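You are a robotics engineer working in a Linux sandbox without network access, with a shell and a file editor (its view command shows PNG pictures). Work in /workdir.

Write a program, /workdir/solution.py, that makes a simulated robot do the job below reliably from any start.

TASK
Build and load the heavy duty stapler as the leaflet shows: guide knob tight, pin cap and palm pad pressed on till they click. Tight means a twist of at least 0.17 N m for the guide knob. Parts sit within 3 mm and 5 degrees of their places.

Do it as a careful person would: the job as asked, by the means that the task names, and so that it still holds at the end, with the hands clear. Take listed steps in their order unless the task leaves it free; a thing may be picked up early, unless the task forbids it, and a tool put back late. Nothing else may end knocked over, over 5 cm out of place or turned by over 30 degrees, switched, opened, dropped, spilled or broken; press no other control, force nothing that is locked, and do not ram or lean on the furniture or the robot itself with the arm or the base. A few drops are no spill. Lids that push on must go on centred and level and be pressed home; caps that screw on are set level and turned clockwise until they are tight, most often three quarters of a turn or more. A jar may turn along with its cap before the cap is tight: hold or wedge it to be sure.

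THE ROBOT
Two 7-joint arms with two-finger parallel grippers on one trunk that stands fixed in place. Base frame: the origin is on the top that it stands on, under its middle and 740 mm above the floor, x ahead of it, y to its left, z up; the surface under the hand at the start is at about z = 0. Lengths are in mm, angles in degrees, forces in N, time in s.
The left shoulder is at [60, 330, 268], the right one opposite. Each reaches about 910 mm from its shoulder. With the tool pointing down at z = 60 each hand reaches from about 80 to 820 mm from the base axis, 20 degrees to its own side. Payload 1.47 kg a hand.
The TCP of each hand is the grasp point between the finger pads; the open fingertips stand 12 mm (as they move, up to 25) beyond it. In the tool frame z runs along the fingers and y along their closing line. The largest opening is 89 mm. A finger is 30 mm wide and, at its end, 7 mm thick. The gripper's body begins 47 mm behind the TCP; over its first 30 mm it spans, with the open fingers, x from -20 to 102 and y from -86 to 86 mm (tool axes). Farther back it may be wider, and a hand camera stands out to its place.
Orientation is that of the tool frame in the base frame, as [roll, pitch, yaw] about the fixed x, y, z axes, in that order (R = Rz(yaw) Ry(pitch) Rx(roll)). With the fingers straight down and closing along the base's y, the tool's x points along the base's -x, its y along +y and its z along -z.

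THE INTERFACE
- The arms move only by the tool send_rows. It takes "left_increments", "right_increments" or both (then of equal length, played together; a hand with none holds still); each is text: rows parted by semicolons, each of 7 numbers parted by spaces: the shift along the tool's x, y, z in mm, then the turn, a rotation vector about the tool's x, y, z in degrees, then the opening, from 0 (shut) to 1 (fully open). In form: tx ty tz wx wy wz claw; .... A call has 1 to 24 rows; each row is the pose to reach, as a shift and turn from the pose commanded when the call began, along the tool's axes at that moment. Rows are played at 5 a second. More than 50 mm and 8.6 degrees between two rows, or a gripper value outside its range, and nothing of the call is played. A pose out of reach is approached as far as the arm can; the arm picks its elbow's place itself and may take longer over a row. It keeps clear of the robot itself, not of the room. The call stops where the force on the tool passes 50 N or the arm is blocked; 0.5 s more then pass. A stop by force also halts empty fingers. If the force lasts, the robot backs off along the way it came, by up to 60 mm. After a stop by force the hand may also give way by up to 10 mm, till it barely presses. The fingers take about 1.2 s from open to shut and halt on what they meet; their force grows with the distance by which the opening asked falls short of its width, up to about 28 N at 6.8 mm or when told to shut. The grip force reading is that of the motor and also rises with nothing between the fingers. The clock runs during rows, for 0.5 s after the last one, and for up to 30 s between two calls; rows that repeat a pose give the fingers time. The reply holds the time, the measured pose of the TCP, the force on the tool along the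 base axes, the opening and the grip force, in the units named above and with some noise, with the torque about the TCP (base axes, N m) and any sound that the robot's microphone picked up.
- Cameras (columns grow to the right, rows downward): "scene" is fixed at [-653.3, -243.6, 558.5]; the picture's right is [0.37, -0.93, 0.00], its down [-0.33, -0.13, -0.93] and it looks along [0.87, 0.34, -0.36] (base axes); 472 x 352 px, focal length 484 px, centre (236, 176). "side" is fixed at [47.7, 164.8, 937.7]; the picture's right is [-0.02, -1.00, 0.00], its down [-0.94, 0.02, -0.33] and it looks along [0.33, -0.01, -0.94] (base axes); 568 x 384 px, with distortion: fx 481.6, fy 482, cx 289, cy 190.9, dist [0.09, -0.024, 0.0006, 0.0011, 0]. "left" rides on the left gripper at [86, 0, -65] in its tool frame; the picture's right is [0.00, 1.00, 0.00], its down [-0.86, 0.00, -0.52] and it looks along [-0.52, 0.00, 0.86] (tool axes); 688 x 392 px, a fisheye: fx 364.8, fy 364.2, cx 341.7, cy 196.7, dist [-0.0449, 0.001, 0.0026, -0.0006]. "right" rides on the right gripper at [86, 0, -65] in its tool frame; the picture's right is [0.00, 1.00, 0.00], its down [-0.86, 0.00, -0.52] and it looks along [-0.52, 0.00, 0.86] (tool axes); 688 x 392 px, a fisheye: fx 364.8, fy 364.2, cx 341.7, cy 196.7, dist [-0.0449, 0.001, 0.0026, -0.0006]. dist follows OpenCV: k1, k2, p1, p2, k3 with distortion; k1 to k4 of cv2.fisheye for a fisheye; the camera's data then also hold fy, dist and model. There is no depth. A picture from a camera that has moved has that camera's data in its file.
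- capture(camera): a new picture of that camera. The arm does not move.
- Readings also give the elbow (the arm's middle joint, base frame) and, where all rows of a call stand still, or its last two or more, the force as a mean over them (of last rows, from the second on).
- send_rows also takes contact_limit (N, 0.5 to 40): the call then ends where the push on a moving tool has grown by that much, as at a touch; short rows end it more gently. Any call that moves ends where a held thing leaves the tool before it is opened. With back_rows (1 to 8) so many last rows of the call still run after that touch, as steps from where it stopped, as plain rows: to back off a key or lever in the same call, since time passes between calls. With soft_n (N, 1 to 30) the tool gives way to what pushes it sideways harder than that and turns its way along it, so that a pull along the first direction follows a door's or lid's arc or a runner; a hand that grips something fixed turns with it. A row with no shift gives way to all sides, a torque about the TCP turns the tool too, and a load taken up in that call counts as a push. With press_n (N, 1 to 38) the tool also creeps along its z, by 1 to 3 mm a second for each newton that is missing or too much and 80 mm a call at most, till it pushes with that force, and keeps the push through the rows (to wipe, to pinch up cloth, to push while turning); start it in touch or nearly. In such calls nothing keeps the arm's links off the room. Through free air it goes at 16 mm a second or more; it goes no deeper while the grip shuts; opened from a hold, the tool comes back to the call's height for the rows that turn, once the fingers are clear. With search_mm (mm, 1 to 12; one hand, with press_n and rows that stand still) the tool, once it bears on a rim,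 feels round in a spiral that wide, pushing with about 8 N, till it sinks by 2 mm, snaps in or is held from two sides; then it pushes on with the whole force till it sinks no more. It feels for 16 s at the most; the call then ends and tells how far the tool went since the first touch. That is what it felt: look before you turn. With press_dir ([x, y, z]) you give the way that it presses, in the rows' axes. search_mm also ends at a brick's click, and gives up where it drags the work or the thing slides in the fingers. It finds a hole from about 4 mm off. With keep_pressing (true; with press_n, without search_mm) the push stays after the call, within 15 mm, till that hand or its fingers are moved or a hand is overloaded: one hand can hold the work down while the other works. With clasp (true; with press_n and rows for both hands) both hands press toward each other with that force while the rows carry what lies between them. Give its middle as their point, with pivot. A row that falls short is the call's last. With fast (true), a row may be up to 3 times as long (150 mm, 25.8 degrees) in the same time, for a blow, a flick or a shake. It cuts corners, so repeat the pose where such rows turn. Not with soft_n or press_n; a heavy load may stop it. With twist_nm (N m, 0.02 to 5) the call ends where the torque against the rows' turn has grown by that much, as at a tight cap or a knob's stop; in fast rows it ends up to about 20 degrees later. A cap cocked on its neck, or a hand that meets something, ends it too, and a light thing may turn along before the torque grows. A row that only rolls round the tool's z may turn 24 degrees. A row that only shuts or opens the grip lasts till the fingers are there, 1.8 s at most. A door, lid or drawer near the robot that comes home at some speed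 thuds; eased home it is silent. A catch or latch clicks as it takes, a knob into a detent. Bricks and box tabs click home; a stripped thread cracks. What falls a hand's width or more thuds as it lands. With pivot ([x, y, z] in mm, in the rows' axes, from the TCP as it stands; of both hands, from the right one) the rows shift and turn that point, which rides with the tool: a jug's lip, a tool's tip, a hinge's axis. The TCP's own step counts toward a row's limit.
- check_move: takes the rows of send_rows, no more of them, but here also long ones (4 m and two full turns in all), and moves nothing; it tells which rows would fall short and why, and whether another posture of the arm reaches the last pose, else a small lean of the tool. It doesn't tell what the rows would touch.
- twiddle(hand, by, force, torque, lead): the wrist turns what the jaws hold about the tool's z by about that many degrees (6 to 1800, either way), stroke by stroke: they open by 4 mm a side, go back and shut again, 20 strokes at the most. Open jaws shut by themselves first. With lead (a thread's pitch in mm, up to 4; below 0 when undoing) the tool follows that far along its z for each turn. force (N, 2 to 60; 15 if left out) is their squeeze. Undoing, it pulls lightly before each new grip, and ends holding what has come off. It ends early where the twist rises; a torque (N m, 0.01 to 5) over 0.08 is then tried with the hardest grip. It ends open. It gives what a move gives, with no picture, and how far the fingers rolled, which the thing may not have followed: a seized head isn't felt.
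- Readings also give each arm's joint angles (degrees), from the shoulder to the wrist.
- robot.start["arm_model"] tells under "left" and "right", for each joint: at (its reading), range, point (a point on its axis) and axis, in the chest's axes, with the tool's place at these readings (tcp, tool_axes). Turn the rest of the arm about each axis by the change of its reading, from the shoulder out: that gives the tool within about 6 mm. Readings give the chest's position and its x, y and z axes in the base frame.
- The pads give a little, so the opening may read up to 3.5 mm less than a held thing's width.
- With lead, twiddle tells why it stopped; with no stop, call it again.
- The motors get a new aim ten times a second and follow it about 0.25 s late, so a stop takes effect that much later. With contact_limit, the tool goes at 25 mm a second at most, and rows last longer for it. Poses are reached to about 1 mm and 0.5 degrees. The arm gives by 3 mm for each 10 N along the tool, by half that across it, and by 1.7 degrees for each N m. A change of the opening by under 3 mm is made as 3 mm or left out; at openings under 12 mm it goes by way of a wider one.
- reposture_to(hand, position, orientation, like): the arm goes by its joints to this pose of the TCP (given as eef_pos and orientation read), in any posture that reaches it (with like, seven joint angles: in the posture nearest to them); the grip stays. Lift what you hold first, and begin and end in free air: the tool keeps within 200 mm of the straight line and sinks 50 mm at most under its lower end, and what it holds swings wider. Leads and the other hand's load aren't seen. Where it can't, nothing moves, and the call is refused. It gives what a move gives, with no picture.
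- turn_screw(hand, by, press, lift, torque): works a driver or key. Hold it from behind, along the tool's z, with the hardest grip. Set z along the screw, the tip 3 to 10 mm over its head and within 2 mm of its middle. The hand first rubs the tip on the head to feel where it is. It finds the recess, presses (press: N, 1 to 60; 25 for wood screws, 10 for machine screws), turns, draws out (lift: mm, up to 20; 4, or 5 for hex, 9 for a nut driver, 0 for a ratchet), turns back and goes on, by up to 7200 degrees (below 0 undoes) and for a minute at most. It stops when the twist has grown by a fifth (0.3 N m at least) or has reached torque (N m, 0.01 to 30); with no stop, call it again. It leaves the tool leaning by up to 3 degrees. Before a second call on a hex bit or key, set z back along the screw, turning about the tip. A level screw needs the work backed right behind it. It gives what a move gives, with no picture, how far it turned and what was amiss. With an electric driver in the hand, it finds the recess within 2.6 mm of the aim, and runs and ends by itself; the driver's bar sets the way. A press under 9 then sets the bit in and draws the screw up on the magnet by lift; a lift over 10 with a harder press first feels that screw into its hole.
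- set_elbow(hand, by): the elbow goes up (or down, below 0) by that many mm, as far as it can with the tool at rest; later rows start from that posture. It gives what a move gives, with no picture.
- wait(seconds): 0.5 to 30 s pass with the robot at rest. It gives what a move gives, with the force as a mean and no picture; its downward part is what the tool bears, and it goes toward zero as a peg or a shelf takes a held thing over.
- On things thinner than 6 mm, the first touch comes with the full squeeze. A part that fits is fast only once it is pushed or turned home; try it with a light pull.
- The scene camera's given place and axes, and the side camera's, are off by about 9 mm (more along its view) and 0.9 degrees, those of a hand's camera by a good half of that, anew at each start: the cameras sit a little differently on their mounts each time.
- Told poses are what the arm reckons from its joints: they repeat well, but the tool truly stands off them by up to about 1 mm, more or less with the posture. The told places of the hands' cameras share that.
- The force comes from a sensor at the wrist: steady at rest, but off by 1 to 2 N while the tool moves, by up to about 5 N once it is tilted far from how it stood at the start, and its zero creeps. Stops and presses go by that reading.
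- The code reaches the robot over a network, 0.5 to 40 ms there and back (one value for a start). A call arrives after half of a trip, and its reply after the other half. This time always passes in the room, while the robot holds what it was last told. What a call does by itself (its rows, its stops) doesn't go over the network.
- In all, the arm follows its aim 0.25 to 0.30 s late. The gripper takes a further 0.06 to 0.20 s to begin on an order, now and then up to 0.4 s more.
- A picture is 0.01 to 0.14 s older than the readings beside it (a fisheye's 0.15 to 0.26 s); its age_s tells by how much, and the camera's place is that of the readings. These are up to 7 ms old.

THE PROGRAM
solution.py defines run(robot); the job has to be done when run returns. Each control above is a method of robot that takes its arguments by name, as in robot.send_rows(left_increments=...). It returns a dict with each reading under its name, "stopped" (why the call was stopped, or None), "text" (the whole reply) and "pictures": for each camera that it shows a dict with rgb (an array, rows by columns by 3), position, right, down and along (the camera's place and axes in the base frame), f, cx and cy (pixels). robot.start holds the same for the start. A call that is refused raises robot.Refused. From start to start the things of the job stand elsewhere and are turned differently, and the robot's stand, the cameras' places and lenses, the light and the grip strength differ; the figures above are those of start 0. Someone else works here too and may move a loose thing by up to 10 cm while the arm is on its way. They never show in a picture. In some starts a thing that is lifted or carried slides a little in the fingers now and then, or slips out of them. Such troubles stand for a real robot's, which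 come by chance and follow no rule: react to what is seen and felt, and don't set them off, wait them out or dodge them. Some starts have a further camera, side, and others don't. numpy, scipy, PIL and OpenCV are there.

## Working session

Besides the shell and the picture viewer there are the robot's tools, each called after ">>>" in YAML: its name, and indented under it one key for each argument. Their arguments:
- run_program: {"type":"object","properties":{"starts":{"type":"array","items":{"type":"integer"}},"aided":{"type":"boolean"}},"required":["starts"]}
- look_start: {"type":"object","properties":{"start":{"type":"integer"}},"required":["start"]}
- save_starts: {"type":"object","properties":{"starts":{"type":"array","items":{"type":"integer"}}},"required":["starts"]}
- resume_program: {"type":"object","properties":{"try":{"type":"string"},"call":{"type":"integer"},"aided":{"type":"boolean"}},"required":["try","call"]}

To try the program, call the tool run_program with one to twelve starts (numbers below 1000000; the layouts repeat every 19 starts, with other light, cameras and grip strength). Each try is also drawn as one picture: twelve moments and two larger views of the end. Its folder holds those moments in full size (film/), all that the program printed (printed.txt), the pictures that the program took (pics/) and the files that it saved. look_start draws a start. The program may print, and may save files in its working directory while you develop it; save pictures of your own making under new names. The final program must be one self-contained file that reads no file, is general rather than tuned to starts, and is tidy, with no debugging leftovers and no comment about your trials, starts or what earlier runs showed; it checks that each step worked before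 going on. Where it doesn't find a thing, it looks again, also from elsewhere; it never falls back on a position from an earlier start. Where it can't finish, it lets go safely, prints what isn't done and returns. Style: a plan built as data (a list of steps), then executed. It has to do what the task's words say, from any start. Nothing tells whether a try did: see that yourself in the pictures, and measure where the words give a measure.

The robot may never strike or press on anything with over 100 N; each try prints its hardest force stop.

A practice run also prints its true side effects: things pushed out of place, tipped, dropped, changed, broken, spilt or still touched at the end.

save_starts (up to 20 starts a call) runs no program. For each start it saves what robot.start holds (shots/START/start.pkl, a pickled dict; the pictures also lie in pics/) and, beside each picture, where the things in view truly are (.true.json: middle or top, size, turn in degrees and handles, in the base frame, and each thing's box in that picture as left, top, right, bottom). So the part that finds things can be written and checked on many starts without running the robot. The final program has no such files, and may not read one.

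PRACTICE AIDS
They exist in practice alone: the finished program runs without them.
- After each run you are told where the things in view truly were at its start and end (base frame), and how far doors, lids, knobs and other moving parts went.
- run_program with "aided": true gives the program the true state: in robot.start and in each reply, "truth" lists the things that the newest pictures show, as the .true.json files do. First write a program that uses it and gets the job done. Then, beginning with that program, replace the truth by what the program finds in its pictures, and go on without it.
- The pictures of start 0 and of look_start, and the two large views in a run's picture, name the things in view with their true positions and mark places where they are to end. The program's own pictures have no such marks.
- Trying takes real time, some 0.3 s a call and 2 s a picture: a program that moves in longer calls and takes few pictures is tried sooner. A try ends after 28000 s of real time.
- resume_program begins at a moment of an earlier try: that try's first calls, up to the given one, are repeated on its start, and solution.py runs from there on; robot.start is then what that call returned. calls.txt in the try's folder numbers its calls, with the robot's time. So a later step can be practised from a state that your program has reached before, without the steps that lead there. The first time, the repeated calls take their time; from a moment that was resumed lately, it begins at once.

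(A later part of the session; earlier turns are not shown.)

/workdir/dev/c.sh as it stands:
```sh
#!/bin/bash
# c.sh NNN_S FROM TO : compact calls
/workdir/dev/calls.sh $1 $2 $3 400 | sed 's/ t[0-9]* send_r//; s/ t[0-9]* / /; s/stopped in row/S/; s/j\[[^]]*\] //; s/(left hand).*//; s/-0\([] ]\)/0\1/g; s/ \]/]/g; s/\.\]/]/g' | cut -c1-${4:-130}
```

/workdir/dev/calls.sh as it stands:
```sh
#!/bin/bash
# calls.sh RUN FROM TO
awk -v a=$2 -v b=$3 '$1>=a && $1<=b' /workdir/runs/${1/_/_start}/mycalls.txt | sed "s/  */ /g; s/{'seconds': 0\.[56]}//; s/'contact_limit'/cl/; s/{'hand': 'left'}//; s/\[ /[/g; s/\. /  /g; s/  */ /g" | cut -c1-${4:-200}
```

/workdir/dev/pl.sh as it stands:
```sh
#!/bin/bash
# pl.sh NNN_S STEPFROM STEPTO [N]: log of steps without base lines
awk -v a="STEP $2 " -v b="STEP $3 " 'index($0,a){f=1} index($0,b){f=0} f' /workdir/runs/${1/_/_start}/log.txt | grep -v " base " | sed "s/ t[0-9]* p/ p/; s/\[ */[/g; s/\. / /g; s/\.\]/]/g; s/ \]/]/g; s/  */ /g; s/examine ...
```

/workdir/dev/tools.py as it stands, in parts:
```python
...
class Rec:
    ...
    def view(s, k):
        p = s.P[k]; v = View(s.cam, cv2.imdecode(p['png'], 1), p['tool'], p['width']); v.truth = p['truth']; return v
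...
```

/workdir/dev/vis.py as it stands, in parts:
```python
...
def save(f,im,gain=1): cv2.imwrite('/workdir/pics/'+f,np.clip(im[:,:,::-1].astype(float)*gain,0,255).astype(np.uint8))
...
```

>>> run_program:
  starts: [1229,2169,2189,2209,2229,2116,2144,2164,2136,2104,2111,2119]
  aided: true

```text
start 1229: the program ran to its end; ended at 2148 s after 1533 calls; force stops 0; side effects: none; picture: runs/042_start1229/film.png
truly, at the start (base frame, mm): stapler base middle [363.0, 147.0, 42.0], turned -133.0 degrees; anvil middle [511.0, 461.0, 5.0], turned -1.0 degrees; paper guide middle [606.0, 273.0, 13.0], turned 84.0 degrees; return spring middle [548.0, 187.0, 9.0], turned 45.0 degrees; staple magazine middle [243.0, 51.0, 30.0], turned -135.0 degrees; copper staple strip middle [486.0, 356.0, 18.0], turned -136.0 degrees; copper staple strip middle [515.0, 262.0, 18.0], turned -132.0 degrees; sprung pusher middle [445.0, 283.0, 19.0], turned -135.0 degrees; stapler lever middle [196.0, 9.0, 48.0], turned -135.0 degrees; hinge pin middle [383.0, 333.0, 24.0], turned -45.0 degrees; guide knob middle [467.0, 180.0, 20.0], turned -135.0 degrees; pin cap middle [424.0, 222.0, 16.0], turned -135.0 degrees; palm pad middle [386.0, 263.0, 16.0], turned -135.0 degrees; stapler leaflet middle [556.0, -25.0, 133.0], turned -135.0 degrees; long parts board middle [223.0, 32.0, 13.0], turned -135.0 degrees; small parts board middle [460.0, 297.0, 13.0], turned -135.0 degrees
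truly, at the end (base frame, mm): stapler base middle [329.0, 207.0, 42.0], turned -130.0 degrees; anvil middle [234.0, 286.0, 23.0], turned 50.0 degrees; paper guide middle [269.0, 257.0, 23.0], turned -130.0 degrees; return spring middle [290.0, 239.0, 36.0], turned -17.0 degrees; staple magazine middle [329.0, 207.0, 64.0], turned -130.0 degrees; copper staple strip middle [254.0, 269.0, 67.0], turned -130.0 degrees; copper staple strip middle [288.0, 240.0, 67.0], turned -129.0 degrees; sprung pusher middle [334.0, 202.0, 67.0], turned -129.0 degrees; stapler lever middle [326.0, 209.0, 89.0], turned -130.0 degrees; hinge pin middle [418.0, 130.0, 68.0], turned -40.0 degrees; guide knob middle [269.0, 256.0, 35.0], turned -179.0 degrees; pin cap middle [440.0, 156.0, 68.0], turned -40.0 degrees; palm pad middle [236.0, 283.0, 121.0], turned -160.0 degrees; long parts board middle [223.0, 32.0, 13.0], turned -135.0 degrees; small parts board middle [460.0, 297.0, 13.0], turned -135.0 degrees; stapler leaflet middle [556.0, -25.0, 133.0], turned -135.0 degrees
#171 anvil: it catches 16 mm short
#1533 ALL DONE
#1533 t2148 pics 208 real 3234 cpu 290

start 2169: the program ran to its end; ended at 1541 s after 1075 calls; force stops 0; side effects: none; picture: runs/042_start2169/film.png
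truly, at the start (base frame, mm): stapler base middle [354.0, 145.0, 42.0], turned -136.0 degrees; anvil middle [423.0, 489.0, 5.0], turned -147.0 degrees; paper guide middle [586.0, 300.0, 20.0], turned -55.0 degrees; return spring middle [504.0, 217.0, 26.0], turned -135.0 degrees; staple magazine middle [243.0, 51.0, 30.0], turned -135.0 degrees; copper staple strip middle [520.0, 380.0, 18.0], turned 123.0 degrees; copper staple strip middle [416.0, 197.0, 18.0], turned 104.0 degrees; sprung pusher middle [445.0, 283.0, 19.0], turned -135.0 degrees; stapler lever middle [196.0, 9.0, 48.0], turned -135.0 degrees; hinge pin middle [383.0, 333.0, 24.0], turned -45.0 degrees; guide knob middle [467.0, 180.0, 20.0], turned -135.0 degrees; pin cap middle [460.0, 367.0, 16.0], turned -174.0 degrees; palm pad middle [386.0, 263.0, 16.0], turned -135.0 degrees; stapler leaflet middle [499.0, -90.0, 133.0], turned -137.0 degrees; long parts board middle [223.0, 32.0, 13.0], turned -135.0 degrees; small parts board middle [460.0, 297.0, 13.0], turned -135.0 degrees
truly, at the end (base frame, mm): stapler base middle [354.0, 145.0, 42.0], turned -136.0 degrees; anvil middle [268.0, 234.0, 23.0], turned -136.0 degrees; paper guide middle [301.0, 201.0, 23.0], turned -136.0 degrees; return spring middle [318.0, 182.0, 36.0], turned 170.0 degrees; staple magazine middle [355.0, 145.0, 64.0], turned -136.0 degrees; copper staple strip middle [287.0, 216.0, 67.0], turned 44.0 degrees; copper staple strip middle [318.0, 183.0, 67.0], turned 43.0 degrees; sprung pusher middle [359.0, 140.0, 67.0], turned -136.0 degrees; stapler lever middle [352.0, 147.0, 89.0], turned -136.0 degrees; hinge pin middle [434.0, 58.0, 68.0], turned -46.0 degrees; guide knob middle [300.0, 201.0, 35.0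], turned -154.0 degrees; pin cap middle [458.0, 82.0, 68.0], turned -46.0 degrees; palm pad middle [271.0, 231.0, 121.0], turned -138.0 degrees; small parts board middle [460.0, 297.0, 13.0], turned -135.0 degrees; long parts board middle [223.0, 32.0, 13.0], turned -135.0 degrees; stapler leaflet middle [499.0, -90.0, 133.0], turned -137.0 degrees
#1075 ALL DONE
#1075 t1541 pics 149 real 2615 cpu 301

start 2189: the program ran to its end; ended at 2052 s after 1408 calls; force stops 0; side effects: none; picture: runs/042_start2189/film.png
truly, at the start (base frame, mm): stapler base middle [347.0, 152.0, 42.0], turned -128.0 degrees; anvil middle [423.0, 493.0, 5.0], turned -99.0 degrees; paper guide middle [596.0, 303.0, 19.0], turned 73.0 degrees; return spring middle [504.0, 217.0, 26.0], turned -135.0 degrees; staple magazine middle [243.0, 51.0, 30.0], turned -135.0 degrees; copper staple strip middle [471.0, 386.0, 18.0], turned 165.0 degrees; copper staple strip middle [462.0, 317.0, 18.0], turned 37.0 degrees; sprung pusher middle [520.0, 342.0, 19.0], turned 60.0 degrees; stapler lever middle [196.0, 9.0, 48.0], turned -135.0 degrees; hinge pin middle [383.0, 333.0, 24.0], turned -45.0 degrees; guide knob middle [496.0, 161.0, 12.0], turned -34.0 degrees; pin cap middle [517.0, 270.0, 16.0], turned 168.0 degrees; palm pad middle [402.0, 264.0, 16.0], turned 44.0 degrees; stapler leaflet middle [518.0, -64.0, 133.0], turned -135.0 degrees; long parts board middle [223.0, 32.0, 13.0], turned -135.0 degrees; small parts board middle [460.0, 297.0, 13.0], turned -135.0 degrees
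truly, at the end (base frame, mm): stapler base middle [347.0, 152.0, 42.0], turned -128.0 degrees; anvil middle [249.0, 228.0, 23.0], turned -128.0 degrees; paper guide middle [286.0, 199.0, 23.0], turned -128.0 degrees; return spring middle [306.0, 183.0, 36.0], turned -171.0 degrees; staple magazine middle [347.0, 152.0, 64.0], turned -128.0 degrees; copper staple strip middle [305.0, 184.0, 67.0], turned 52.0 degrees; copper staple strip middle [269.0, 212.0, 67.0], turned 52.0 degrees; sprung pusher middle [353.0, 147.0, 67.0], turned -128.0 degrees; stapler lever middle [345.0, 153.0, 89.0], turned -128.0 degrees; hinge pin middle [438.0, 78.0, 68.0], turned -38.0 degrees; guide knob middle [286.0, 200.0, 35.0], turned -55.0 degrees; pin cap middle [459.0, 104.0, 68.0], turned 142.0 degrees; palm pad middle [252.0, 225.0, 121.0], turned 52.0 degrees; small parts board middle [460.0, 297.0, 13.0], turned -135.0 degrees; long parts board middle [223.0, 32.0, 13.0], turned -135.0 degrees; stapler leaflet middle [518.0, -64.0, 133.0], turned -135.0 degrees
#707 pusher: it catches 2 mm short
#1080 pin cap: it slipped out of the fingers
#1408 ALL DONE
#1408 t2052 pics 197 real 3141 cpu 306

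start 2209: the program ran to its end; ended at 2807 s after 1964 calls; force stops 0; side effects: none; picture: runs/042_start2209/film.png
truly, at the start (base frame, mm): stapler base middle [349.0, 133.0, 42.0], turned -140.0 degrees; anvil middle [457.0, 515.0, 5.0], turned -110.0 degrees; paper guide middle [557.0, 270.0, 23.0], turned -135.0 degrees; return spring middle [530.0, 318.0, 26.0], turned -67.0 degrees; staple magazine middle [243.0, 51.0, 30.0], turned -135.0 degrees; copper staple strip middle [503.0, 383.0, 18.0], turned 124.0 degrees; copper staple strip middle [482.0, 320.0, 18.0], turned -135.0 degrees; sprung pusher middle [445.0, 283.0, 19.0], turned -135.0 degrees; stapler lever middle [196.0, 9.0, 48.0], turned -135.0 degrees; hinge pin middle [383.0, 333.0, 24.0], turned -45.0 degrees; guide knob middle [467.0, 180.0, 20.0], turned -135.0 degrees; pin cap middle [424.0, 222.0, 16.0], turned -135.0 degrees; palm pad middle [377.0, 243.0, 16.0], turned 109.0 degrees; stapler leaflet middle [507.0, -84.0, 133.0], turned -132.0 degrees; long parts board middle [223.0, 32.0, 13.0], turned -135.0 degrees; small parts board middle [460.0, 297.0, 13.0], turned -135.0 degrees
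truly, at the end (base frame, mm): stapler base middle [293.0, 151.0, 42.0], turned -148.0 degrees; anvil middle [228.0, 257.0, 23.0], turned -148.0 degrees; paper guide middle [253.0, 217.0, 23.0], turned -148.0 degrees; return spring middle [266.0, 195.0, 36.0], turned -125.0 degrees; staple magazine middle [293.0, 151.0, 64.0], turned -148.0 degrees; copper staple strip middle [241.0, 234.0, 67.0], turned 32.0 degrees; copper staple strip middle [265.0, 196.0, 67.0], turned -148.0 degrees; sprung pusher middle [297.0, 145.0, 67.0], turned -148.0 degrees; stapler lever middle [292.0, 153.0, 89.0], turned -149.0 degrees; hinge pin middle [353.0, 50.0, 68.0], turned -58.0 degrees; guide knob middle [252.0, 218.0, 35.0], turned -146.0 degrees; pin cap middle [382.0, 68.0, 68.0], turned -58.0 degrees; palm pad middle [231.0, 253.0, 121.0], turned 107.0 degrees; long parts board middle [223.0, 32.0, 13.0], turned -135.0 degrees; small parts board middle [460.0, 297.0, 13.0], turned -135.0 degrees; stapler leaflet middle [507.0, -84.0, 133.0], turned -132.0 degrees
#167 anvil: it is not seen in its place
#345 anvil: the fingers did not close on it
#1135 rear strip: it slipped out of the fingers
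#1571 pin cap: it slipped out of the fingers
#1963 ALL DONE
#1963 t2807 pics 300 real 3738 cpu 376

start 2229: the program ran to its end; ended at 1565 s after 1087 calls; force stops 0; side effects: none; picture: runs/042_start2229/film.png
truly, at the start (base frame, mm): stapler base middle [341.0, 141.0, 42.0], turned -132.0 degrees; anvil middle [528.0, 453.0, 5.0], turned -57.0 degrees; paper guide middle [533.0, 238.0, 19.0], turned -54.0 degrees; return spring middle [454.0, 337.0, 26.0], turned 13.0 degrees; staple magazine middle [243.0, 51.0, 30.0], turned -135.0 degrees; copper staple strip middle [497.0, 371.0, 18.0], turned 47.0 degrees; copper staple strip middle [486.0, 308.0, 18.0], turned -14.0 degrees; sprung pusher middle [445.0, 283.0, 19.0], turned -135.0 degrees; stapler lever middle [196.0, 9.0, 48.0], turned -135.0 degrees; hinge pin middle [383.0, 333.0, 24.0], turned -45.0 degrees; guide knob middle [461.0, 148.0, 20.0], turned 160.0 degrees; pin cap middle [448.0, 233.0, 16.0], turned 102.0 degrees; palm pad middle [386.0, 263.0, 16.0], turned -135.0 degrees; stapler leaflet middle [535.0, -45.0, 133.0], turned -131.0 degrees; small parts board middle [460.0, 297.0, 13.0], turned -135.0 degrees; long parts board middle [223.0, 32.0, 13.0], turned -135.0 degrees
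truly, at the end (base frame, mm): stapler base middle [341.0, 141.0, 42.0], turned -132.0 degrees; anvil middle [249.0, 224.0, 23.0], turned 48.0 degrees; paper guide middle [283.0, 193.0, 23.0], turned -130.0 degrees; return spring middle [303.0, 175.0, 36.0], turned -20.0 degrees; staple magazine middle [341.0, 140.0, 64.0], turned -132.0 degrees; copper staple strip middle [268.0, 205.0, 67.0], turned 48.0 degrees; copper staple strip middle [302.0, 175.0, 67.0], turned -132.0 degrees; sprung pusher middle [346.0, 136.0, 67.0], turned -132.0 degrees; stapler lever middle [339.0, 143.0, 89.0], turned -132.0 degrees; hinge pin middle [426.0, 60.0, 68.0], turned -42.0 degrees; guide knob middle [283.0, 193.0, 35.0], turned 129.0 degrees; pin cap middle [449.0, 85.0, 68.0], turned 138.0 degrees; palm pad middle [252.0, 220.0, 121.0], turned -135.0 degrees; small parts board middle [460.0, 297.0, 13.0], turned -135.0 degrees; long parts board middle [223.0, 32.0, 13.0], turned -135.0 degrees; stapler leaflet middle [535.0, -45.0, 133.0], turned -131.0 degrees
#1087 ALL DONE
#1087 t1565 pics 149 real 2595 cpu 261

start 2116: the program ran to its end; ended at 2110 s after 1464 calls; force stops 0; side effects: none; picture: runs/042_start2116/film.png
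truly, at the start (base frame, mm): stapler base middle [339.0, 119.0, 42.0], turned -137.0 degrees; anvil middle [464.0, 462.0, 10.0], turned -167.0 degrees; paper guide middle [537.0, 253.0, 23.0], turned 147.0 degrees; return spring middle [355.0, 229.0, 18.0], turned 127.0 degrees; staple magazine middle [243.0, 51.0, 30.0], turned -135.0 degrees; copper staple strip middle [600.0, 293.0, 18.0], turned -169.0 degrees; copper staple strip middle [463.0, 339.0, 18.0], turned -60.0 degrees; sprung pusher middle [545.0, 371.0, 16.0], turned -19.0 degrees; stapler lever middle [196.0, 9.0, 48.0], turned -135.0 degrees; hinge pin middle [383.0, 333.0, 24.0], turned -45.0 degrees; guide knob middle [417.0, 178.0, 12.0], turned -140.0 degrees; pin cap middle [485.0, 228.0, 16.0], turned -20.0 degrees; palm pad middle [414.0, 293.0, 16.0], turned 81.0 degrees; stapler leaflet middle [551.0, -35.0, 133.0], turned -133.0 degrees; small parts board middle [460.0, 297.0, 13.0], turned -135.0 degrees; long parts board middle [223.0, 32.0, 13.0], turned -135.0 degrees
truly, at the end (base frame, mm): stapler base middle [336.0, 212.0, 42.0], turned -121.0 degrees; anvil middle [230.0, 277.0, 23.0], turned -121.0 degrees; paper guide middle [270.0, 253.0, 23.0], turned -122.0 degrees; return spring middle [293.0, 238.0, 36.0], turned 35.0 degrees; staple magazine middle [337.0, 212.0, 64.0], turned -121.0 degrees; copper staple strip middle [253.0, 263.0, 67.0], turned -121.0 degrees; copper staple strip middle [292.0, 240.0, 67.0], turned -121.0 degrees; sprung pusher middle [343.0, 208.0, 67.0], turned -122.0 degrees; stapler lever middle [334.0, 214.0, 89.0], turned -121.0 degrees; hinge pin middle [435.0, 149.0, 68.0], turned 149.0 degrees; guide knob middle [270.0, 253.0,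 35.0], turned 168.0 degrees; pin cap middle [453.0, 178.0, 68.0], turned 149.0 degrees; palm pad middle [234.0, 274.0, 121.0], turned 111.0 degrees; long parts board middle [223.0, 32.0, 13.0], turned -135.0 degrees; small parts board middle [481.0, 317.0, 13.0], turned -128.0 degrees; stapler leaflet middle [551.0, -35.0, 133.0], turned -133.0 degrees
#1464 ALL DONE
#1464 t2110 pics 204 real 3212 cpu 389

start 2144: the program ran to its end; ended at 1905 s after 1294 calls; force stops 0; side effects: none; picture: runs/042_start2144/film.png
truly, at the start (base frame, mm): stapler base middle [336.0, 128.0, 42.0], turned -132.0 degrees; anvil middle [458.0, 500.0, 5.0], turned -26.0 degrees; paper guide middle [550.0, 257.0, 23.0], turned -131.0 degrees; return spring middle [437.0, 319.0, 26.0], turned 57.0 degrees; staple magazine middle [243.0, 51.0, 30.0], turned -135.0 degrees; copper staple strip middle [466.0, 275.0, 18.0], turned 155.0 degrees; copper staple strip middle [526.0, 292.0, 18.0], turned -37.0 degrees; sprung pusher middle [469.0, 376.0, 19.0], turned 149.0 degrees; stapler lever middle [196.0, 9.0, 48.0], turned -135.0 degrees; hinge pin middle [372.0, 306.0, 24.0], turned -41.0 degrees; guide knob middle [467.0, 160.0, 20.0], turned -131.0 degrees; pin cap middle [422.0, 199.0, 16.0], turned -131.0 degrees; palm pad middle [380.0, 237.0, 16.0], turned -131.0 degrees; stapler leaflet middle [542.0, -44.0, 133.0], turned -135.0 degrees; long parts board middle [223.0, 32.0, 13.0], turned -135.0 degrees; small parts board middle [451.0, 276.0, 13.0], turned -131.0 degrees
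truly, at the end (base frame, mm): stapler base middle [336.0, 128.0, 42.0], turned -132.0 degrees; anvil middle [243.0, 211.0, 23.0], turned 49.0 degrees; paper guide middle [277.0, 180.0, 23.0], turned -132.0 degrees; return spring middle [298.0, 163.0, 36.0], turned 26.0 degrees; staple magazine middle [336.0, 129.0, 64.0], turned -132.0 degrees; copper staple strip middle [263.0, 195.0, 67.0], turned 48.0 degrees; copper staple strip middle [298.0, 165.0, 67.0], turned -132.0 degrees; sprung pusher middle [341.0, 125.0, 67.0], turned -132.0 degrees; stapler lever middle [334.0, 130.0, 89.0], turned -132.0 degrees; hinge pin middle [422.0, 48.0, 68.0], turned 138.0 degrees; guide knob middle [277.0, 180.0, 35.0], turned -149.0 degrees; pin cap middle [444.0, 73.0, 68.0], turned -42.0 degrees; palm pad middle [247.0, 208.0, 121.0], turned -129.0 degrees; long parts board middle [223.0, 32.0, 13.0], turned -135.0 degrees; small parts board middle [451.0, 276.0, 13.0], turned -131.0 degrees; stapler leaflet middle [542.0, -44.0, 133.0], turned -135.0 degrees
#723 pusher: it catches 2 mm short
#1294 ALL DONE
#1294 t1905 pics 173 real 3036 cpu 293

start 2164: the program ran to its end; ended at 1761 s after 1200 calls; force stops 0; side effects: none; picture: runs/042_start2164/film.png
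truly, at the start (base frame, mm): stapler base middle [361.0, 145.0, 42.0], turned -134.0 degrees; anvil middle [453.0, 503.0, 5.0], turned 94.0 degrees; paper guide middle [577.0, 299.0, 22.0], turned -98.0 degrees; return spring middle [530.0, 337.0, 26.0], turned 142.0 degrees; staple magazine middle [243.0, 51.0, 30.0], turned -135.0 degrees; copper staple strip middle [483.0, 394.0, 18.0], turned -13.0 degrees; copper staple strip middle [482.0, 320.0, 18.0], turned -135.0 degrees; sprung pusher middle [445.0, 283.0, 19.0], turned -135.0 degrees; stapler lever middle [196.0, 9.0, 48.0], turned -135.0 degrees; hinge pin middle [383.0, 333.0, 24.0], turned -45.0 degrees; guide knob middle [419.0, 203.0, 20.0], turned -83.0 degrees; pin cap middle [520.0, 181.0, 12.0], turned 58.0 degrees; palm pad middle [386.0, 263.0, 16.0], turned -135.0 degrees; stapler leaflet middle [521.0, -73.0, 133.0], turned -133.0 degrees; long parts board middle [223.0, 32.0, 13.0], turned -135.0 degrees; small parts board middle [460.0, 297.0, 13.0], turned -135.0 degrees
truly, at the end (base frame, mm): stapler base middle [361.0, 145.0, 42.0], turned -134.0 degrees; anvil middle [271.0, 230.0, 23.0], turned -134.0 degrees; paper guide middle [304.0, 199.0, 23.0], turned -134.0 degrees; return spring middle [323.0, 180.0, 36.0], turned 93.0 degrees; staple magazine middle [360.0, 145.0, 64.0], turned -133.0 degrees; copper staple strip middle [322.0, 180.0, 67.0], turned -133.0 degrees; copper staple strip middle [289.0, 211.0, 67.0], turned -133.0 degrees; sprung pusher middle [365.0, 140.0, 67.0], turned -133.0 degrees; stapler lever middle [359.0, 147.0, 89.0], turned -133.0 degrees; hinge pin middle [445.0, 63.0, 68.0], turned -44.0 degrees; guide knob middle [304.0, 199.0, 35.0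], turned -103.0 degrees; pin cap middle [468.0, 87.0, 68.0], turned 136.0 degrees; palm pad middle [274.0, 227.0, 121.0], turned -139.0 degrees; small parts board middle [460.0, 297.0, 13.0], turned -135.0 degrees; long parts board middle [223.0, 32.0, 13.0], turned -135.0 degrees; stapler leaflet middle [521.0, -73.0, 133.0], turned -133.0 degrees
#673 pusher: it is no longer where it was
#1200 ALL DONE
#1200 t1761 pics 168 real 2763 cpu 288

start 2136: the program ran to its end; ended at 1923 s after 1261 calls; force stops 0; side effects: none; picture: runs/042_start2136/film.png
truly, at the start (base frame, mm): stapler base middle [359.0, 142.0, 42.0], turned -138.0 degrees; anvil middle [377.0, 496.0, 5.0], turned 100.0 degrees; paper guide middle [548.0, 284.0, 23.0], turned 32.0 degrees; return spring middle [587.0, 212.0, 9.0], turned -136.0 degrees; staple magazine middle [243.0, 51.0, 30.0], turned -135.0 degrees; copper staple strip middle [451.0, 372.0, 18.0], turned -177.0 degrees; copper staple strip middle [482.0, 320.0, 18.0], turned -135.0 degrees; sprung pusher middle [445.0, 283.0, 19.0], turned -135.0 degrees; stapler lever middle [196.0, 9.0, 48.0], turned -135.0 degrees; hinge pin middle [383.0, 333.0, 24.0], turned -45.0 degrees; guide knob middle [496.0, 154.0, 11.0], turned 34.0 degrees; pin cap middle [424.0, 222.0, 16.0], turned -135.0 degrees; palm pad middle [529.0, 390.0, 13.0], turned 134.0 degrees; stapler leaflet middle [537.0, -61.0, 133.0], turned -133.0 degrees; small parts board middle [460.0, 297.0, 13.0], turned -135.0 degrees; long parts board middle [223.0, 32.0, 13.0], turned -135.0 degrees
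truly, at the end (base frame, mm): stapler base middle [359.0, 141.0, 42.0], turned -138.0 degrees; anvil middle [276.0, 233.0, 23.0], turned -138.0 degrees; paper guide middle [307.0, 199.0, 23.0], turned -138.0 degrees; return spring middle [324.0, 180.0, 36.0], turned -30.0 degrees; staple magazine middle [358.0, 141.0, 64.0], turned -137.0 degrees; copper staple strip middle [322.0, 180.0, 67.0], turned -137.0 degrees; copper staple strip middle [291.0, 213.0, 67.0], turned -137.0 degrees; sprung pusher middle [362.0, 136.0, 67.0], turned -137.0 degrees; stapler lever middle [357.0, 144.0, 89.0], turned -138.0 degrees; hinge pin middle [436.0, 53.0, 68.0], turned -48.0 degrees; guide knob middle [306.0, 199.0, 35.0], turned -121.0 degrees; pin cap middle [461.0, 76.0, 68.0], turned -48.0 degrees; palm pad middle [279.0, 230.0, 121.0], turned 102.0 degrees; small parts board middle [459.0, 297.0, 13.0], turned -135.0 degrees; long parts board middle [223.0, 32.0, 13.0], turned -135.0 degrees; stapler leaflet middle [537.0, -61.0, 133.0], turned -133.0 degrees
#656 rear strip: there is nothing for it to rest on
#1261 ALL DONE
#1261 t1923 pics 176 real 2937 cpu 306

start 2104: the program ran to its end; ended at 1924 s after 1321 calls; force stops 0; side effects: none; picture: runs/042_start2104/film.png
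truly, at the start (base frame, mm): stapler base middle [340.0, 146.0, 42.0], turned -128.0 degrees; anvil middle [479.0, 414.0, 13.0], turned 152.0 degrees; paper guide middle [588.0, 293.0, 20.0], turned -96.0 degrees; return spring middle [534.0, 158.0, 9.0], turned 45.0 degrees; staple magazine middle [243.0, 51.0, 30.0], turned -135.0 degrees; copper staple strip middle [519.0, 372.0, 18.0], turned 119.0 degrees; copper staple strip middle [482.0, 320.0, 18.0], turned -135.0 degrees; sprung pusher middle [445.0, 283.0, 19.0], turned -135.0 degrees; stapler lever middle [196.0, 9.0, 48.0], turned -135.0 degrees; hinge pin middle [383.0, 333.0, 24.0], turned -45.0 degrees; guide knob middle [440.0, 152.0, 11.0], turned -78.0 degrees; pin cap middle [408.0, 213.0, 16.0], turned -1.0 degrees; palm pad middle [386.0, 263.0, 16.0], turned -135.0 degrees; stapler leaflet middle [591.0, -7.0, 133.0], turned -136.0 degrees; small parts board middle [460.0, 297.0, 13.0], turned -135.0 degrees; long parts board middle [223.0, 32.0, 13.0], turned -135.0 degrees
truly, at the end (base frame, mm): stapler base middle [340.0, 146.0, 42.0], turned -128.0 degrees; anvil middle [243.0, 223.0, 23.0], turned -128.0 degrees; paper guide middle [280.0, 194.0, 23.0], turned -128.0 degrees; return spring middle [301.0, 177.0, 36.0], turned 74.0 degrees; staple magazine middle [341.0, 146.0, 64.0], turned -128.0 degrees; copper staple strip middle [299.0, 178.0, 67.0], turned 52.0 degrees; copper staple strip middle [264.0, 207.0, 67.0], turned -128.0 degrees; sprung pusher middle [345.0, 141.0, 67.0], turned -128.0 degrees; stapler lever middle [339.0, 148.0, 89.0], turned -129.0 degrees; hinge pin middle [431.0, 71.0, 68.0], turned -38.0 degrees; guide knob middle [279.0, 194.0, 35.0],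 turned -48.0 degrees; pin cap middle [452.0, 97.0, 68.0], turned 142.0 degrees; palm pad middle [247.0, 221.0, 121.0], turned -136.0 degrees; small parts board middle [460.0, 297.0, 13.0], turned -135.0 degrees; long parts board middle [223.0, 32.0, 13.0], turned -135.0 degrees; stapler leaflet middle [591.0, -7.0, 133.0], turned -136.0 degrees
#638 front strip: it slipped out of the fingers
#1321 ALL DONE
#1321 t1924 pics 183 real 2971 cpu 317

start 2111: the program ran to its end; ended at 2256 s after 1557 calls; force stops 0; side effects: none; picture: runs/042_start2111/film.png
truly, at the start (base frame, mm): stapler base middle [337.0, 124.0, 42.0], turned -130.0 degrees; anvil middle [424.0, 430.0, 12.0], turned 124.0 degrees; paper guide middle [626.0, 290.0, 14.0], turned 74.0 degrees; return spring middle [505.0, 181.0, 26.0], turned -168.0 degrees; staple magazine middle [243.0, 51.0, 30.0], turned -135.0 degrees; copper staple strip middle [556.0, 343.0, 18.0], turned -43.0 degrees; copper staple strip middle [482.0, 320.0, 18.0], turned -135.0 degrees; sprung pusher middle [445.0, 283.0, 19.0], turned -135.0 degrees; stapler lever middle [196.0, 9.0, 48.0], turned -135.0 degrees; hinge pin middle [383.0, 333.0, 24.0], turned -45.0 degrees; guide knob middle [437.0, 153.0, 11.0], turned 172.0 degrees; pin cap middle [418.0, 207.0, 16.0], turned 142.0 degrees; palm pad middle [386.0, 263.0, 16.0], turned -135.0 degrees; stapler leaflet middle [536.0, -58.0, 133.0], turned -135.0 degrees; small parts board middle [460.0, 297.0, 13.0], turned -135.0 degrees; long parts board middle [223.0, 32.0, 13.0], turned -135.0 degrees
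truly, at the end (base frame, mm): stapler base middle [337.0, 124.0, 42.0], turned -130.0 degrees; anvil middle [242.0, 204.0, 23.0], turned -130.0 degrees; paper guide middle [278.0, 174.0, 23.0], turned -130.0 degrees; return spring middle [298.0, 157.0, 36.0], turned 151.0 degrees; staple magazine middle [338.0, 123.0, 64.0], turned -130.0 degrees; copper staple strip middle [298.0, 156.0, 67.0], turned -130.0 degrees; copper staple strip middle [263.0, 186.0, 67.0], turned -131.0 degrees; sprung pusher middle [343.0, 118.0, 67.0], turned -130.0 degrees; stapler lever middle [335.0, 125.0, 89.0], turned -131.0 degrees; hinge pin middle [426.0, 46.0, 68.0], turned -40.0 degrees; guide knob middle [278.0, 174.0, 35.0], turned -91.0 degrees; pin cap middle [448.0, 72.0, 68.0], turned -40.0 degrees; palm pad middle [247.0, 201.0, 121.0], turned -131.0 degrees; long parts board middle [223.0, 32.0, 13.0], turned -135.0 degrees; small parts board middle [460.0, 297.0, 13.0], turned -135.0 degrees; stapler leaflet middle [536.0, -58.0, 133.0], turned -135.0 degrees
#147 paper guide: it is no longer where it was
#325 paper guide: it is not to be seen
#1556 ALL DONE
#1556 t2256 pics 237 real 3321 cpu 353

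start 2119: the program ran to its end; ended at 2961 s after 1993 calls; force stops 0; side effects: hd knob on the floor; picture: runs/042_start2119/film.png
truly, at the start (base frame, mm): stapler base middle [337.0, 129.0, 42.0], turned -138.0 degrees; anvil middle [490.0, 473.0, 5.0], turned -68.0 degrees; paper guide middle [557.0, 270.0, 23.0], turned -135.0 degrees; return spring middle [504.0, 217.0, 26.0], turned -135.0 degrees; staple magazine middle [243.0, 51.0, 30.0], turned -135.0 degrees; copper staple strip middle [540.0, 340.0, 18.0], turned 129.0 degrees; copper staple strip middle [467.0, 368.0, 18.0], turned 101.0 degrees; sprung pusher middle [445.0, 283.0, 19.0], turned -135.0 degrees; stapler lever middle [196.0, 9.0, 48.0], turned -135.0 degrees; hinge pin middle [383.0, 333.0, 24.0], turned -45.0 degrees; guide knob middle [399.0, 146.0, 12.0], turned -53.0 degrees; pin cap middle [497.0, 295.0, 16.0], turned 71.0 degrees; palm pad middle [386.0, 263.0, 16.0], turned -135.0 degrees; stapler leaflet middle [504.0, -80.0, 133.0], turned -136.0 degrees; long parts board middle [223.0, 32.0, 13.0], turned -135.0 degrees; small parts board middle [460.0, 297.0, 13.0], turned -135.0 degrees
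truly, at the end (base frame, mm): stapler base middle [337.0, 129.0, 42.0], turned -138.0 degrees; anvil middle [254.0, 220.0, 23.0], turned 43.0 degrees; paper guide middle [284.0, 186.0, 23.0], turned -137.0 degrees; return spring middle [303.0, 167.0, 36.0], turned -138.0 degrees; staple magazine middle [337.0, 128.0, 64.0], turned -137.0 degrees; copper staple strip middle [301.0, 167.0, 67.0], turned 43.0 degrees; copper staple strip middle [270.0, 200.0, 67.0], turned -137.0 degrees; sprung pusher middle [341.0, 123.0, 67.0], turned -137.0 degrees; stapler lever middle [335.0, 131.0, 89.0], turned -138.0 degrees; hinge pin middle [414.0, 40.0, 68.0], turned -48.0 degrees; guide knob middle [384.0, 850.0, -729.0], turned 132.0 degrees; pin cap middle [440.0, 63.0, 68.0], turned 132.0 degrees; palm pad middle [257.0, 218.0, 121.0], turned -143.0 degrees; long parts board middle [223.0, 32.0, 13.0], turned -135.0 degrees; small parts board middle [460.0, 297.0, 13.0], turned -135.0 degrees; stapler leaflet middle [504.0, -80.0, 133.0], turned -136.0 degrees
#231 guide knob: it slipped out of the fingers
#414 guide knob: it is not to be seen
#593 guide knob: it is not to be seen
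#758 guide knob: it is not to be seen
#893 guide knob: stopped (left hand): the arm was blocked; the commanded pose is now the measured one
#895 guide knob: stopped in row 1 (left hand): the arm was blocked (arm near the other arm); the commanded pose is now the measured one
#897 guide knob: stopped in row 1 (left hand): the arm was blocked (arm near the other arm); the commanded pose is now the measured one
#899 guide knob: stopped in row 2 (left hand): the arm was blocked (arm near the other arm); the commanded pose is now the measured one
#901 guide knob: stopped in row 2 (left hand): the arm was blocked (arm near the other arm); the commanded pose is now the measured one
#901 FAILED guide knob
#1065 front strip: it slipped out of the fingers
#1248 front strip: it is no longer where it was
#1982 ALL DONE
#1982 t2961 pics 377 real 3870 cpu 574
```

```bash
cd /workdir; dev/pl.sh 042_2119 2 3 30 | cut -c1-170; dev/c.sh 042_2119 222 234 200; dev/c.sh 042_2119 888 897 230
```

```text
#179 p33 STEP 2 guide knob
#194 p36 ex guide knob 0.86 [56 61 3] [-386.4 178.1 12.3] err[-1 -0.8 0.3] tilt 180/180 
#194 p36 grasp None
#194 p36 grasp c152 w25/39 f167 l0>f135 l0
#220 p40 ex guide knob 0.96 [56 83 0] [-639.3 -109.3 11.8] err[0.6 -1.2 -0.2] tilt 180/180 
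#220 p40 grasp None
#220 p40 grasp c364 w25/39 f74 l50>f135 l-37
#231 p41 PRINT guide knob: it slipped out of the fingers
#233 p41 heard thud, thud
#262 p48 survey missing []
#276 p51 ex guide knob -0.25 [6 -4 0] [-90.2 330.5 22.7] err[782.4 660 751.7] tilt 0/68 
#325 p63 comb [-317.1 249.9 64.2]
#340 p66 ex guide knob 0.15 [8 0 0] [-318.7 271.2 67.1] err[553.9 600.7 796.1] tilt 0/68 
#372 p74 survey missing ['guide knob']
#400 p81 survey missing []
#414 p84 ex guide knob 0.13 [8 -5 0] [-203.4 232.7 29.9] err[669.2 562.2 758.9] tilt 0/68 
#414 p84 PRINT guide knob: it is not to be seen
#443 p91 survey missing ['guide knob']
#474 p99 survey missing ['guide knob']
#522 p111 comb [-327.9 245.4 63.3]
#537 p114 ex guide knob 0.11 [6 0 0] [-329.5 243.8 64.2] err[543.1 573.4 793.2] tilt 69/68 
#566 p121 survey missing ['guide knob']
#593 p128 survey missing ['guide knob']
#593 p128 PRINT guide knob: it is not to be seen
#626 p136 survey missing []
#640 p139 ex guide knob 0.23 [18 15 1] [-204.3 248.2 10.6] err[668.3 577.7 739.6] tilt 69/68 
#690 p151 comb [-319.6 279.3 79.1]
#703 p154 ex guide knob 0.20 [11 0 0] [-336.2 263.5 93] err[536.3 593 822] tilt 0/68 
#731 p161 survey missing ['guide knob']
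#758 p168 survey missing ['guide knob']
222 [-627.3 -47.9 140.5] f[0.5 0 0] t[-2 4 -1] w39.6 
223 repost [-642.2 -119.1 140.1] f[0.6 0.1 0.1] t[-4 6 4] w39.6 
224 wait [-642 -118.9 140.1] f[0.7 -0.1 0] t[0 7 5] w39.6 
225 [-642 -117.9 63.4] f[0 0 -0] t[-1 1 0] w39.6 
226 wait [-642 -118 63.6] f[0.1 0 0.3] t[-4 3 0] w39.6 
228 {cl: 5} [-642.1 -118.9 29] f[-0.4 0.3 0.3] t[-6 -2 -6] w39.6 
229 [-642.1 -118.9 29.1] f[-0.4 0.3 0.5] t[-8 -2 -6] w24.8 
230 {cl: 9} [-642.1 -119 49.3] f[-0.1 0.1 -0.1] t[-2 -2 -4] w24.8 
231 [-627.7 -107.6 73.7] f[0.2 0.1 -0.3] t[1 0 -1] w0.0 S 9 
232 [-627.8 -107.7 73.8] f[0 -0.1 -0.1] t[2 -1 -1] w6.0 
233 [-634.8 -107.2 102.6] f[0.3 0.3 -0.2] t[1 2 0] w6.0 thud, thud
234 repost [-525.8 22.6 254.4] f[-0.1 -0.1 0.1] t[-1 -1 -1] w6.0 
888 wait [-491 276.8 248.7] f[-0.3 -0.2 -0.7] t[4 2 -3] w88.8 
890 [-331.6 179.8 259.5] f[-0.1 -0.2 -1] t[2 5 -2] w88.8 
891 wait [-331.6 179.9 259.6] f[-0.2 -0.3 -1] t[6 1 -3] w88.8 
893 repost [-182.7 171.8 244.8] f[-0.5 -0.2 -0.5] t[1 -1 -2] w88.8 stopped 
894 [-182.9 171.9 245] f[-0.5 -0.1 -0.6] t[-1 0 -1] w88.8 
895 [-183.6 171.6 244.9] f[0 0 -0.8] t[-1 8 0] w88.8 S 1 
896 [-183.6 171.4 245.3] f[-0.3 -0.3 -0.8] t[6 3 -4] w88.8 
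897 [-183.6 171.4 245.3] f[-0.5 -0.4 -0.8] t[3 1 -3] w88.8 S 1 
```

```bash
cd /workdir && sed -n '891,897p' runs/042_start2119/calls.txt | cut -c1-200; grep -E "^(89[0-9]|90[0-5]) " runs/042_start2119/mycalls.txt | cut -c1-220; sed -n 225,280p src/20_shapes.py; dev/py <<'E'
r=Rec('042_2119')
ims=[r.view(k).rgb for k in (37,38,39,40,41,42)]
save('a.png',np.vstack([np.hstack(ims[i:i+2]) for i in (0,2,4)]))
E
```

```text
891 1282.3 s wait
892 1282.3 s capture
893 1283.9 s reposture_to
894 1284.7 s send_rows
895 1287.0 s send_rows
896 1287.8 s send_rows
897 1288.4 s send_rows
890 t1281 send_r  [-331.6  179.8  259.5] f[-0.1 -0.2 -1. ] t[ 2.  5. -2.] w88.8 j[ 38 -20   7 133 -14  68  94]   
891 t1282 wait {'seconds': 0.5} [-331.6  179.9  259.6] f[-0.2 -0.3 -1. ] t[ 6.  1. -3.] w88.8 j[ 38 -20   7 133 -14  68  94]   
893 t1284 repost {'hand': 'left'} [-182.7  171.8  244.8] f[-0.5 -0.2 -0.5] t[ 1. -1. -2.] w88.8 j[ 73  -7   1 123 -24  82 127]  stopped (left hand): the arm was blocked; the commanded pose 
894 t1285 send_r  [-182.9  171.9  245. ] f[-0.5 -0.1 -0.6] t[-1.  0. -1.] w88.8 j[ 73  -7   1 123 -24  82 127]   
895 t1287 send_r  [-183.6  171.6  244.9] f[ 0.   0.  -0.8] t[-1.  8.  0.] w88.8 j[161 -34 -72 120 -46 101 149]  stopped in row 1 (left hand): the arm was blocked (arm near  
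896 t1288 send_r  [-183.6  171.4  245.3] f[-0.3 -0.3 -0.8] t[ 6.  3. -4.] w88.8 j[160 -34 -72 120 -46 101 149]   
897 t1288 send_r  [-183.6  171.4  245.3] f[-0.5 -0.4 -0.8] t[ 3.  1. -3.] w88.8 j[160 -34 -72 120 -46 101 149]  stopped in row 1 (left hand): the arm was blocked (arm near  
898 t1289 send_r  [-183.6  171.4  245.3] f[-0.4 -0.2 -0.9] t[ 1.  4. -2.] w88.8 j[160 -34 -72 120 -46 101 149]   
899 t1290 send_r  [-183.6  171.4  245.2] f[-0.1 -0.1 -0.8] t[ 1.  5. -2.] w88.8 j[160 -33 -72 120 -46 101 149]  stopped in row 2 (left hand): the arm was blocked (arm near  
900 t1291 send_r  [-183.6  171.4  245.2] f[-0.2 -0.2 -0.8] t[-1.  5. -1.] w88.8 j[160 -33 -72 120 -46 101 149]   
901 t1291 send_r  [-183.6  171.4  245.1] f[-0.6  0.1 -0.4] t[-1. -3.  0.] w88.8 j[160 -33 -72 120 -46 100 148]  stopped in row 2 (left hand): the arm was blocked (arm near  
902 t1295 repost {'hand': 'left'} [-497.6  143.8  120.2] f[-0.4 -0.2 -0.7] t[ 5. -4. -2.] w88.8 j[ 13  -4  -2 140   0  43  56]   
903 t1296 wait {'seconds': 0.5} [-497.6  143.6  120.2] f[-0.3 -0.2 -0.6] t[ 4. -2. -2.] w88.8 j[ 13  -4  -2 140   0  43  57]   
904 t1298 send_r  [-497.2  143.4   91.9] f[-0.3 -0.3 -0.8] t[10. -1. -2.] w88.8 j[ 13   0  -2 142   0  38  57]   
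905 t1299 wait {'seconds': 0.5} [-497.3  143.5   92.1] f[-0.3 -0.5 -0.6] t[ 7. -7. -1.] w88.8 j[ 13   0  -2 142   0  38  57]   
    + [box((x - 4, x + 4), (70, 106), (8, 17)) for x in (-72, -28)]
    + [box((x - 3, x + 3), y, (8, z)) for x in (11, 46)
       for y, z in (((-95, -65), 20), ((-89, -84), 25), ((-76, -71), 25))], spacing=6.0)

LONG_BOARD = Shape(
    [box(65, 140, (0, 8), "board")] + [box((-46, -8), (y - 5, y + 5), (8, 18)) for y in (-96, 99)]
    + [box((13, 57), (-38, -22), (8, 26)), box((13, 57), (108, 128), (8, 17))], spacing=6.0)

ROOM = Shape([lathe([(72, 0), (95, 380)], at=(60, 330 * s), sides=12) for s in SIDES]
             + [lathe([(60, 0), (60, 600)], sides=8)], spacing=100.0)


def clearance(points, bodies, far=20.0):
    """Each point's distance from the table and from these (shape, pose) pairs, `far` at the most."""
    result = np.minimum(points[:, 2], far)
    for shape, place in bodies:
        local = apply(inv(place), points)
        near = np.all((local > shape.low - far) & (local < shape.high + far), axis=1)
        if near.any():
            result[near] = np.minimum(result[near], shape.distance(local[near], far=far))
    return result


def reach_of(opening):
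    """How far the fingertips stand beyond the TCP: the fingers swing on 55 mm links."""
    return np.sqrt(55.0 ** 2 - (opening / 2 - 9.0) ** 2) - 30.0


@lru_cache(maxsize=None)
def fingers(opening):
    tip, half = reach_of(opening), opening / 2
    plate = [(x * a, tip - back) for x in SIDES for a, back in ((15.8, 38), (15.8, 4.2), (14.9, 2.1), (12.8, 1.2))]
    return Shape([solid for s in SIDES for solid in (
        Solid([(x, s * (half + y), z) for x, z in plate for y in (0, 7)], "black"),
        box(8, (s * (half + 7), s * (half + 15)), (tip - 40, tip - 9)),
        box(16, (s * (half + 2), s * (half + 18)), (tip - 58, tip - 38)))], spacing=2.4)


@lru_cache(maxsize=None)
def hand_skin(narrowest, widest):
    """Points round the room that the hand needs while its fingers move between two openings."""
    tips = reach_of(np.linspace(narrowest, widest, 5))
    tip, root, inner, outer = tips.max(), tips.min() - 38, narrowest / 2 + 1.5, widest / 2 + 2
    fine = [Solid([(x * a, s * y, z) for x in SIDES for a, y, z in corners]) for s in SIDES for corners in (
        [(a, y, z) for a, z in ((14.5, tip), (17.5, tip - 3), (17.5, root)) for y in (inner, outer + 7)],
        [(10, outer, tip - 7), (10, outer + 12, tip - 7), (10, outer + 15, tip - 14), (10, outer + 15, root)])]
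    coarse = [prism((-20, 20), [(s * (inner + 2), tip - 36), (s * (outer + 19), tip - 36), (s * (outer + 55), -35),
                                (s * (outer + 55), -80), (s * inner, -80)]) for s in SIDES]
    coarse += [box((-28, 40), 56, (-80, -45)), box(45, 58, (-250, -80)), box((-66, 0), 26, (-130, -82)),
               Solid([(x, 22 * s, z) for s in SIDES for x, z in ((68, -70), (102, -54), (121, -88), (115, -106), (35, -138))])]
    return np.vstack([solid.face_samples(spacing)[:, :3] for solids, spacing in ((fine, 4), (coarse, 14))
                      for solid in solids] + [solid.frame for solid in fine + coarse])
```

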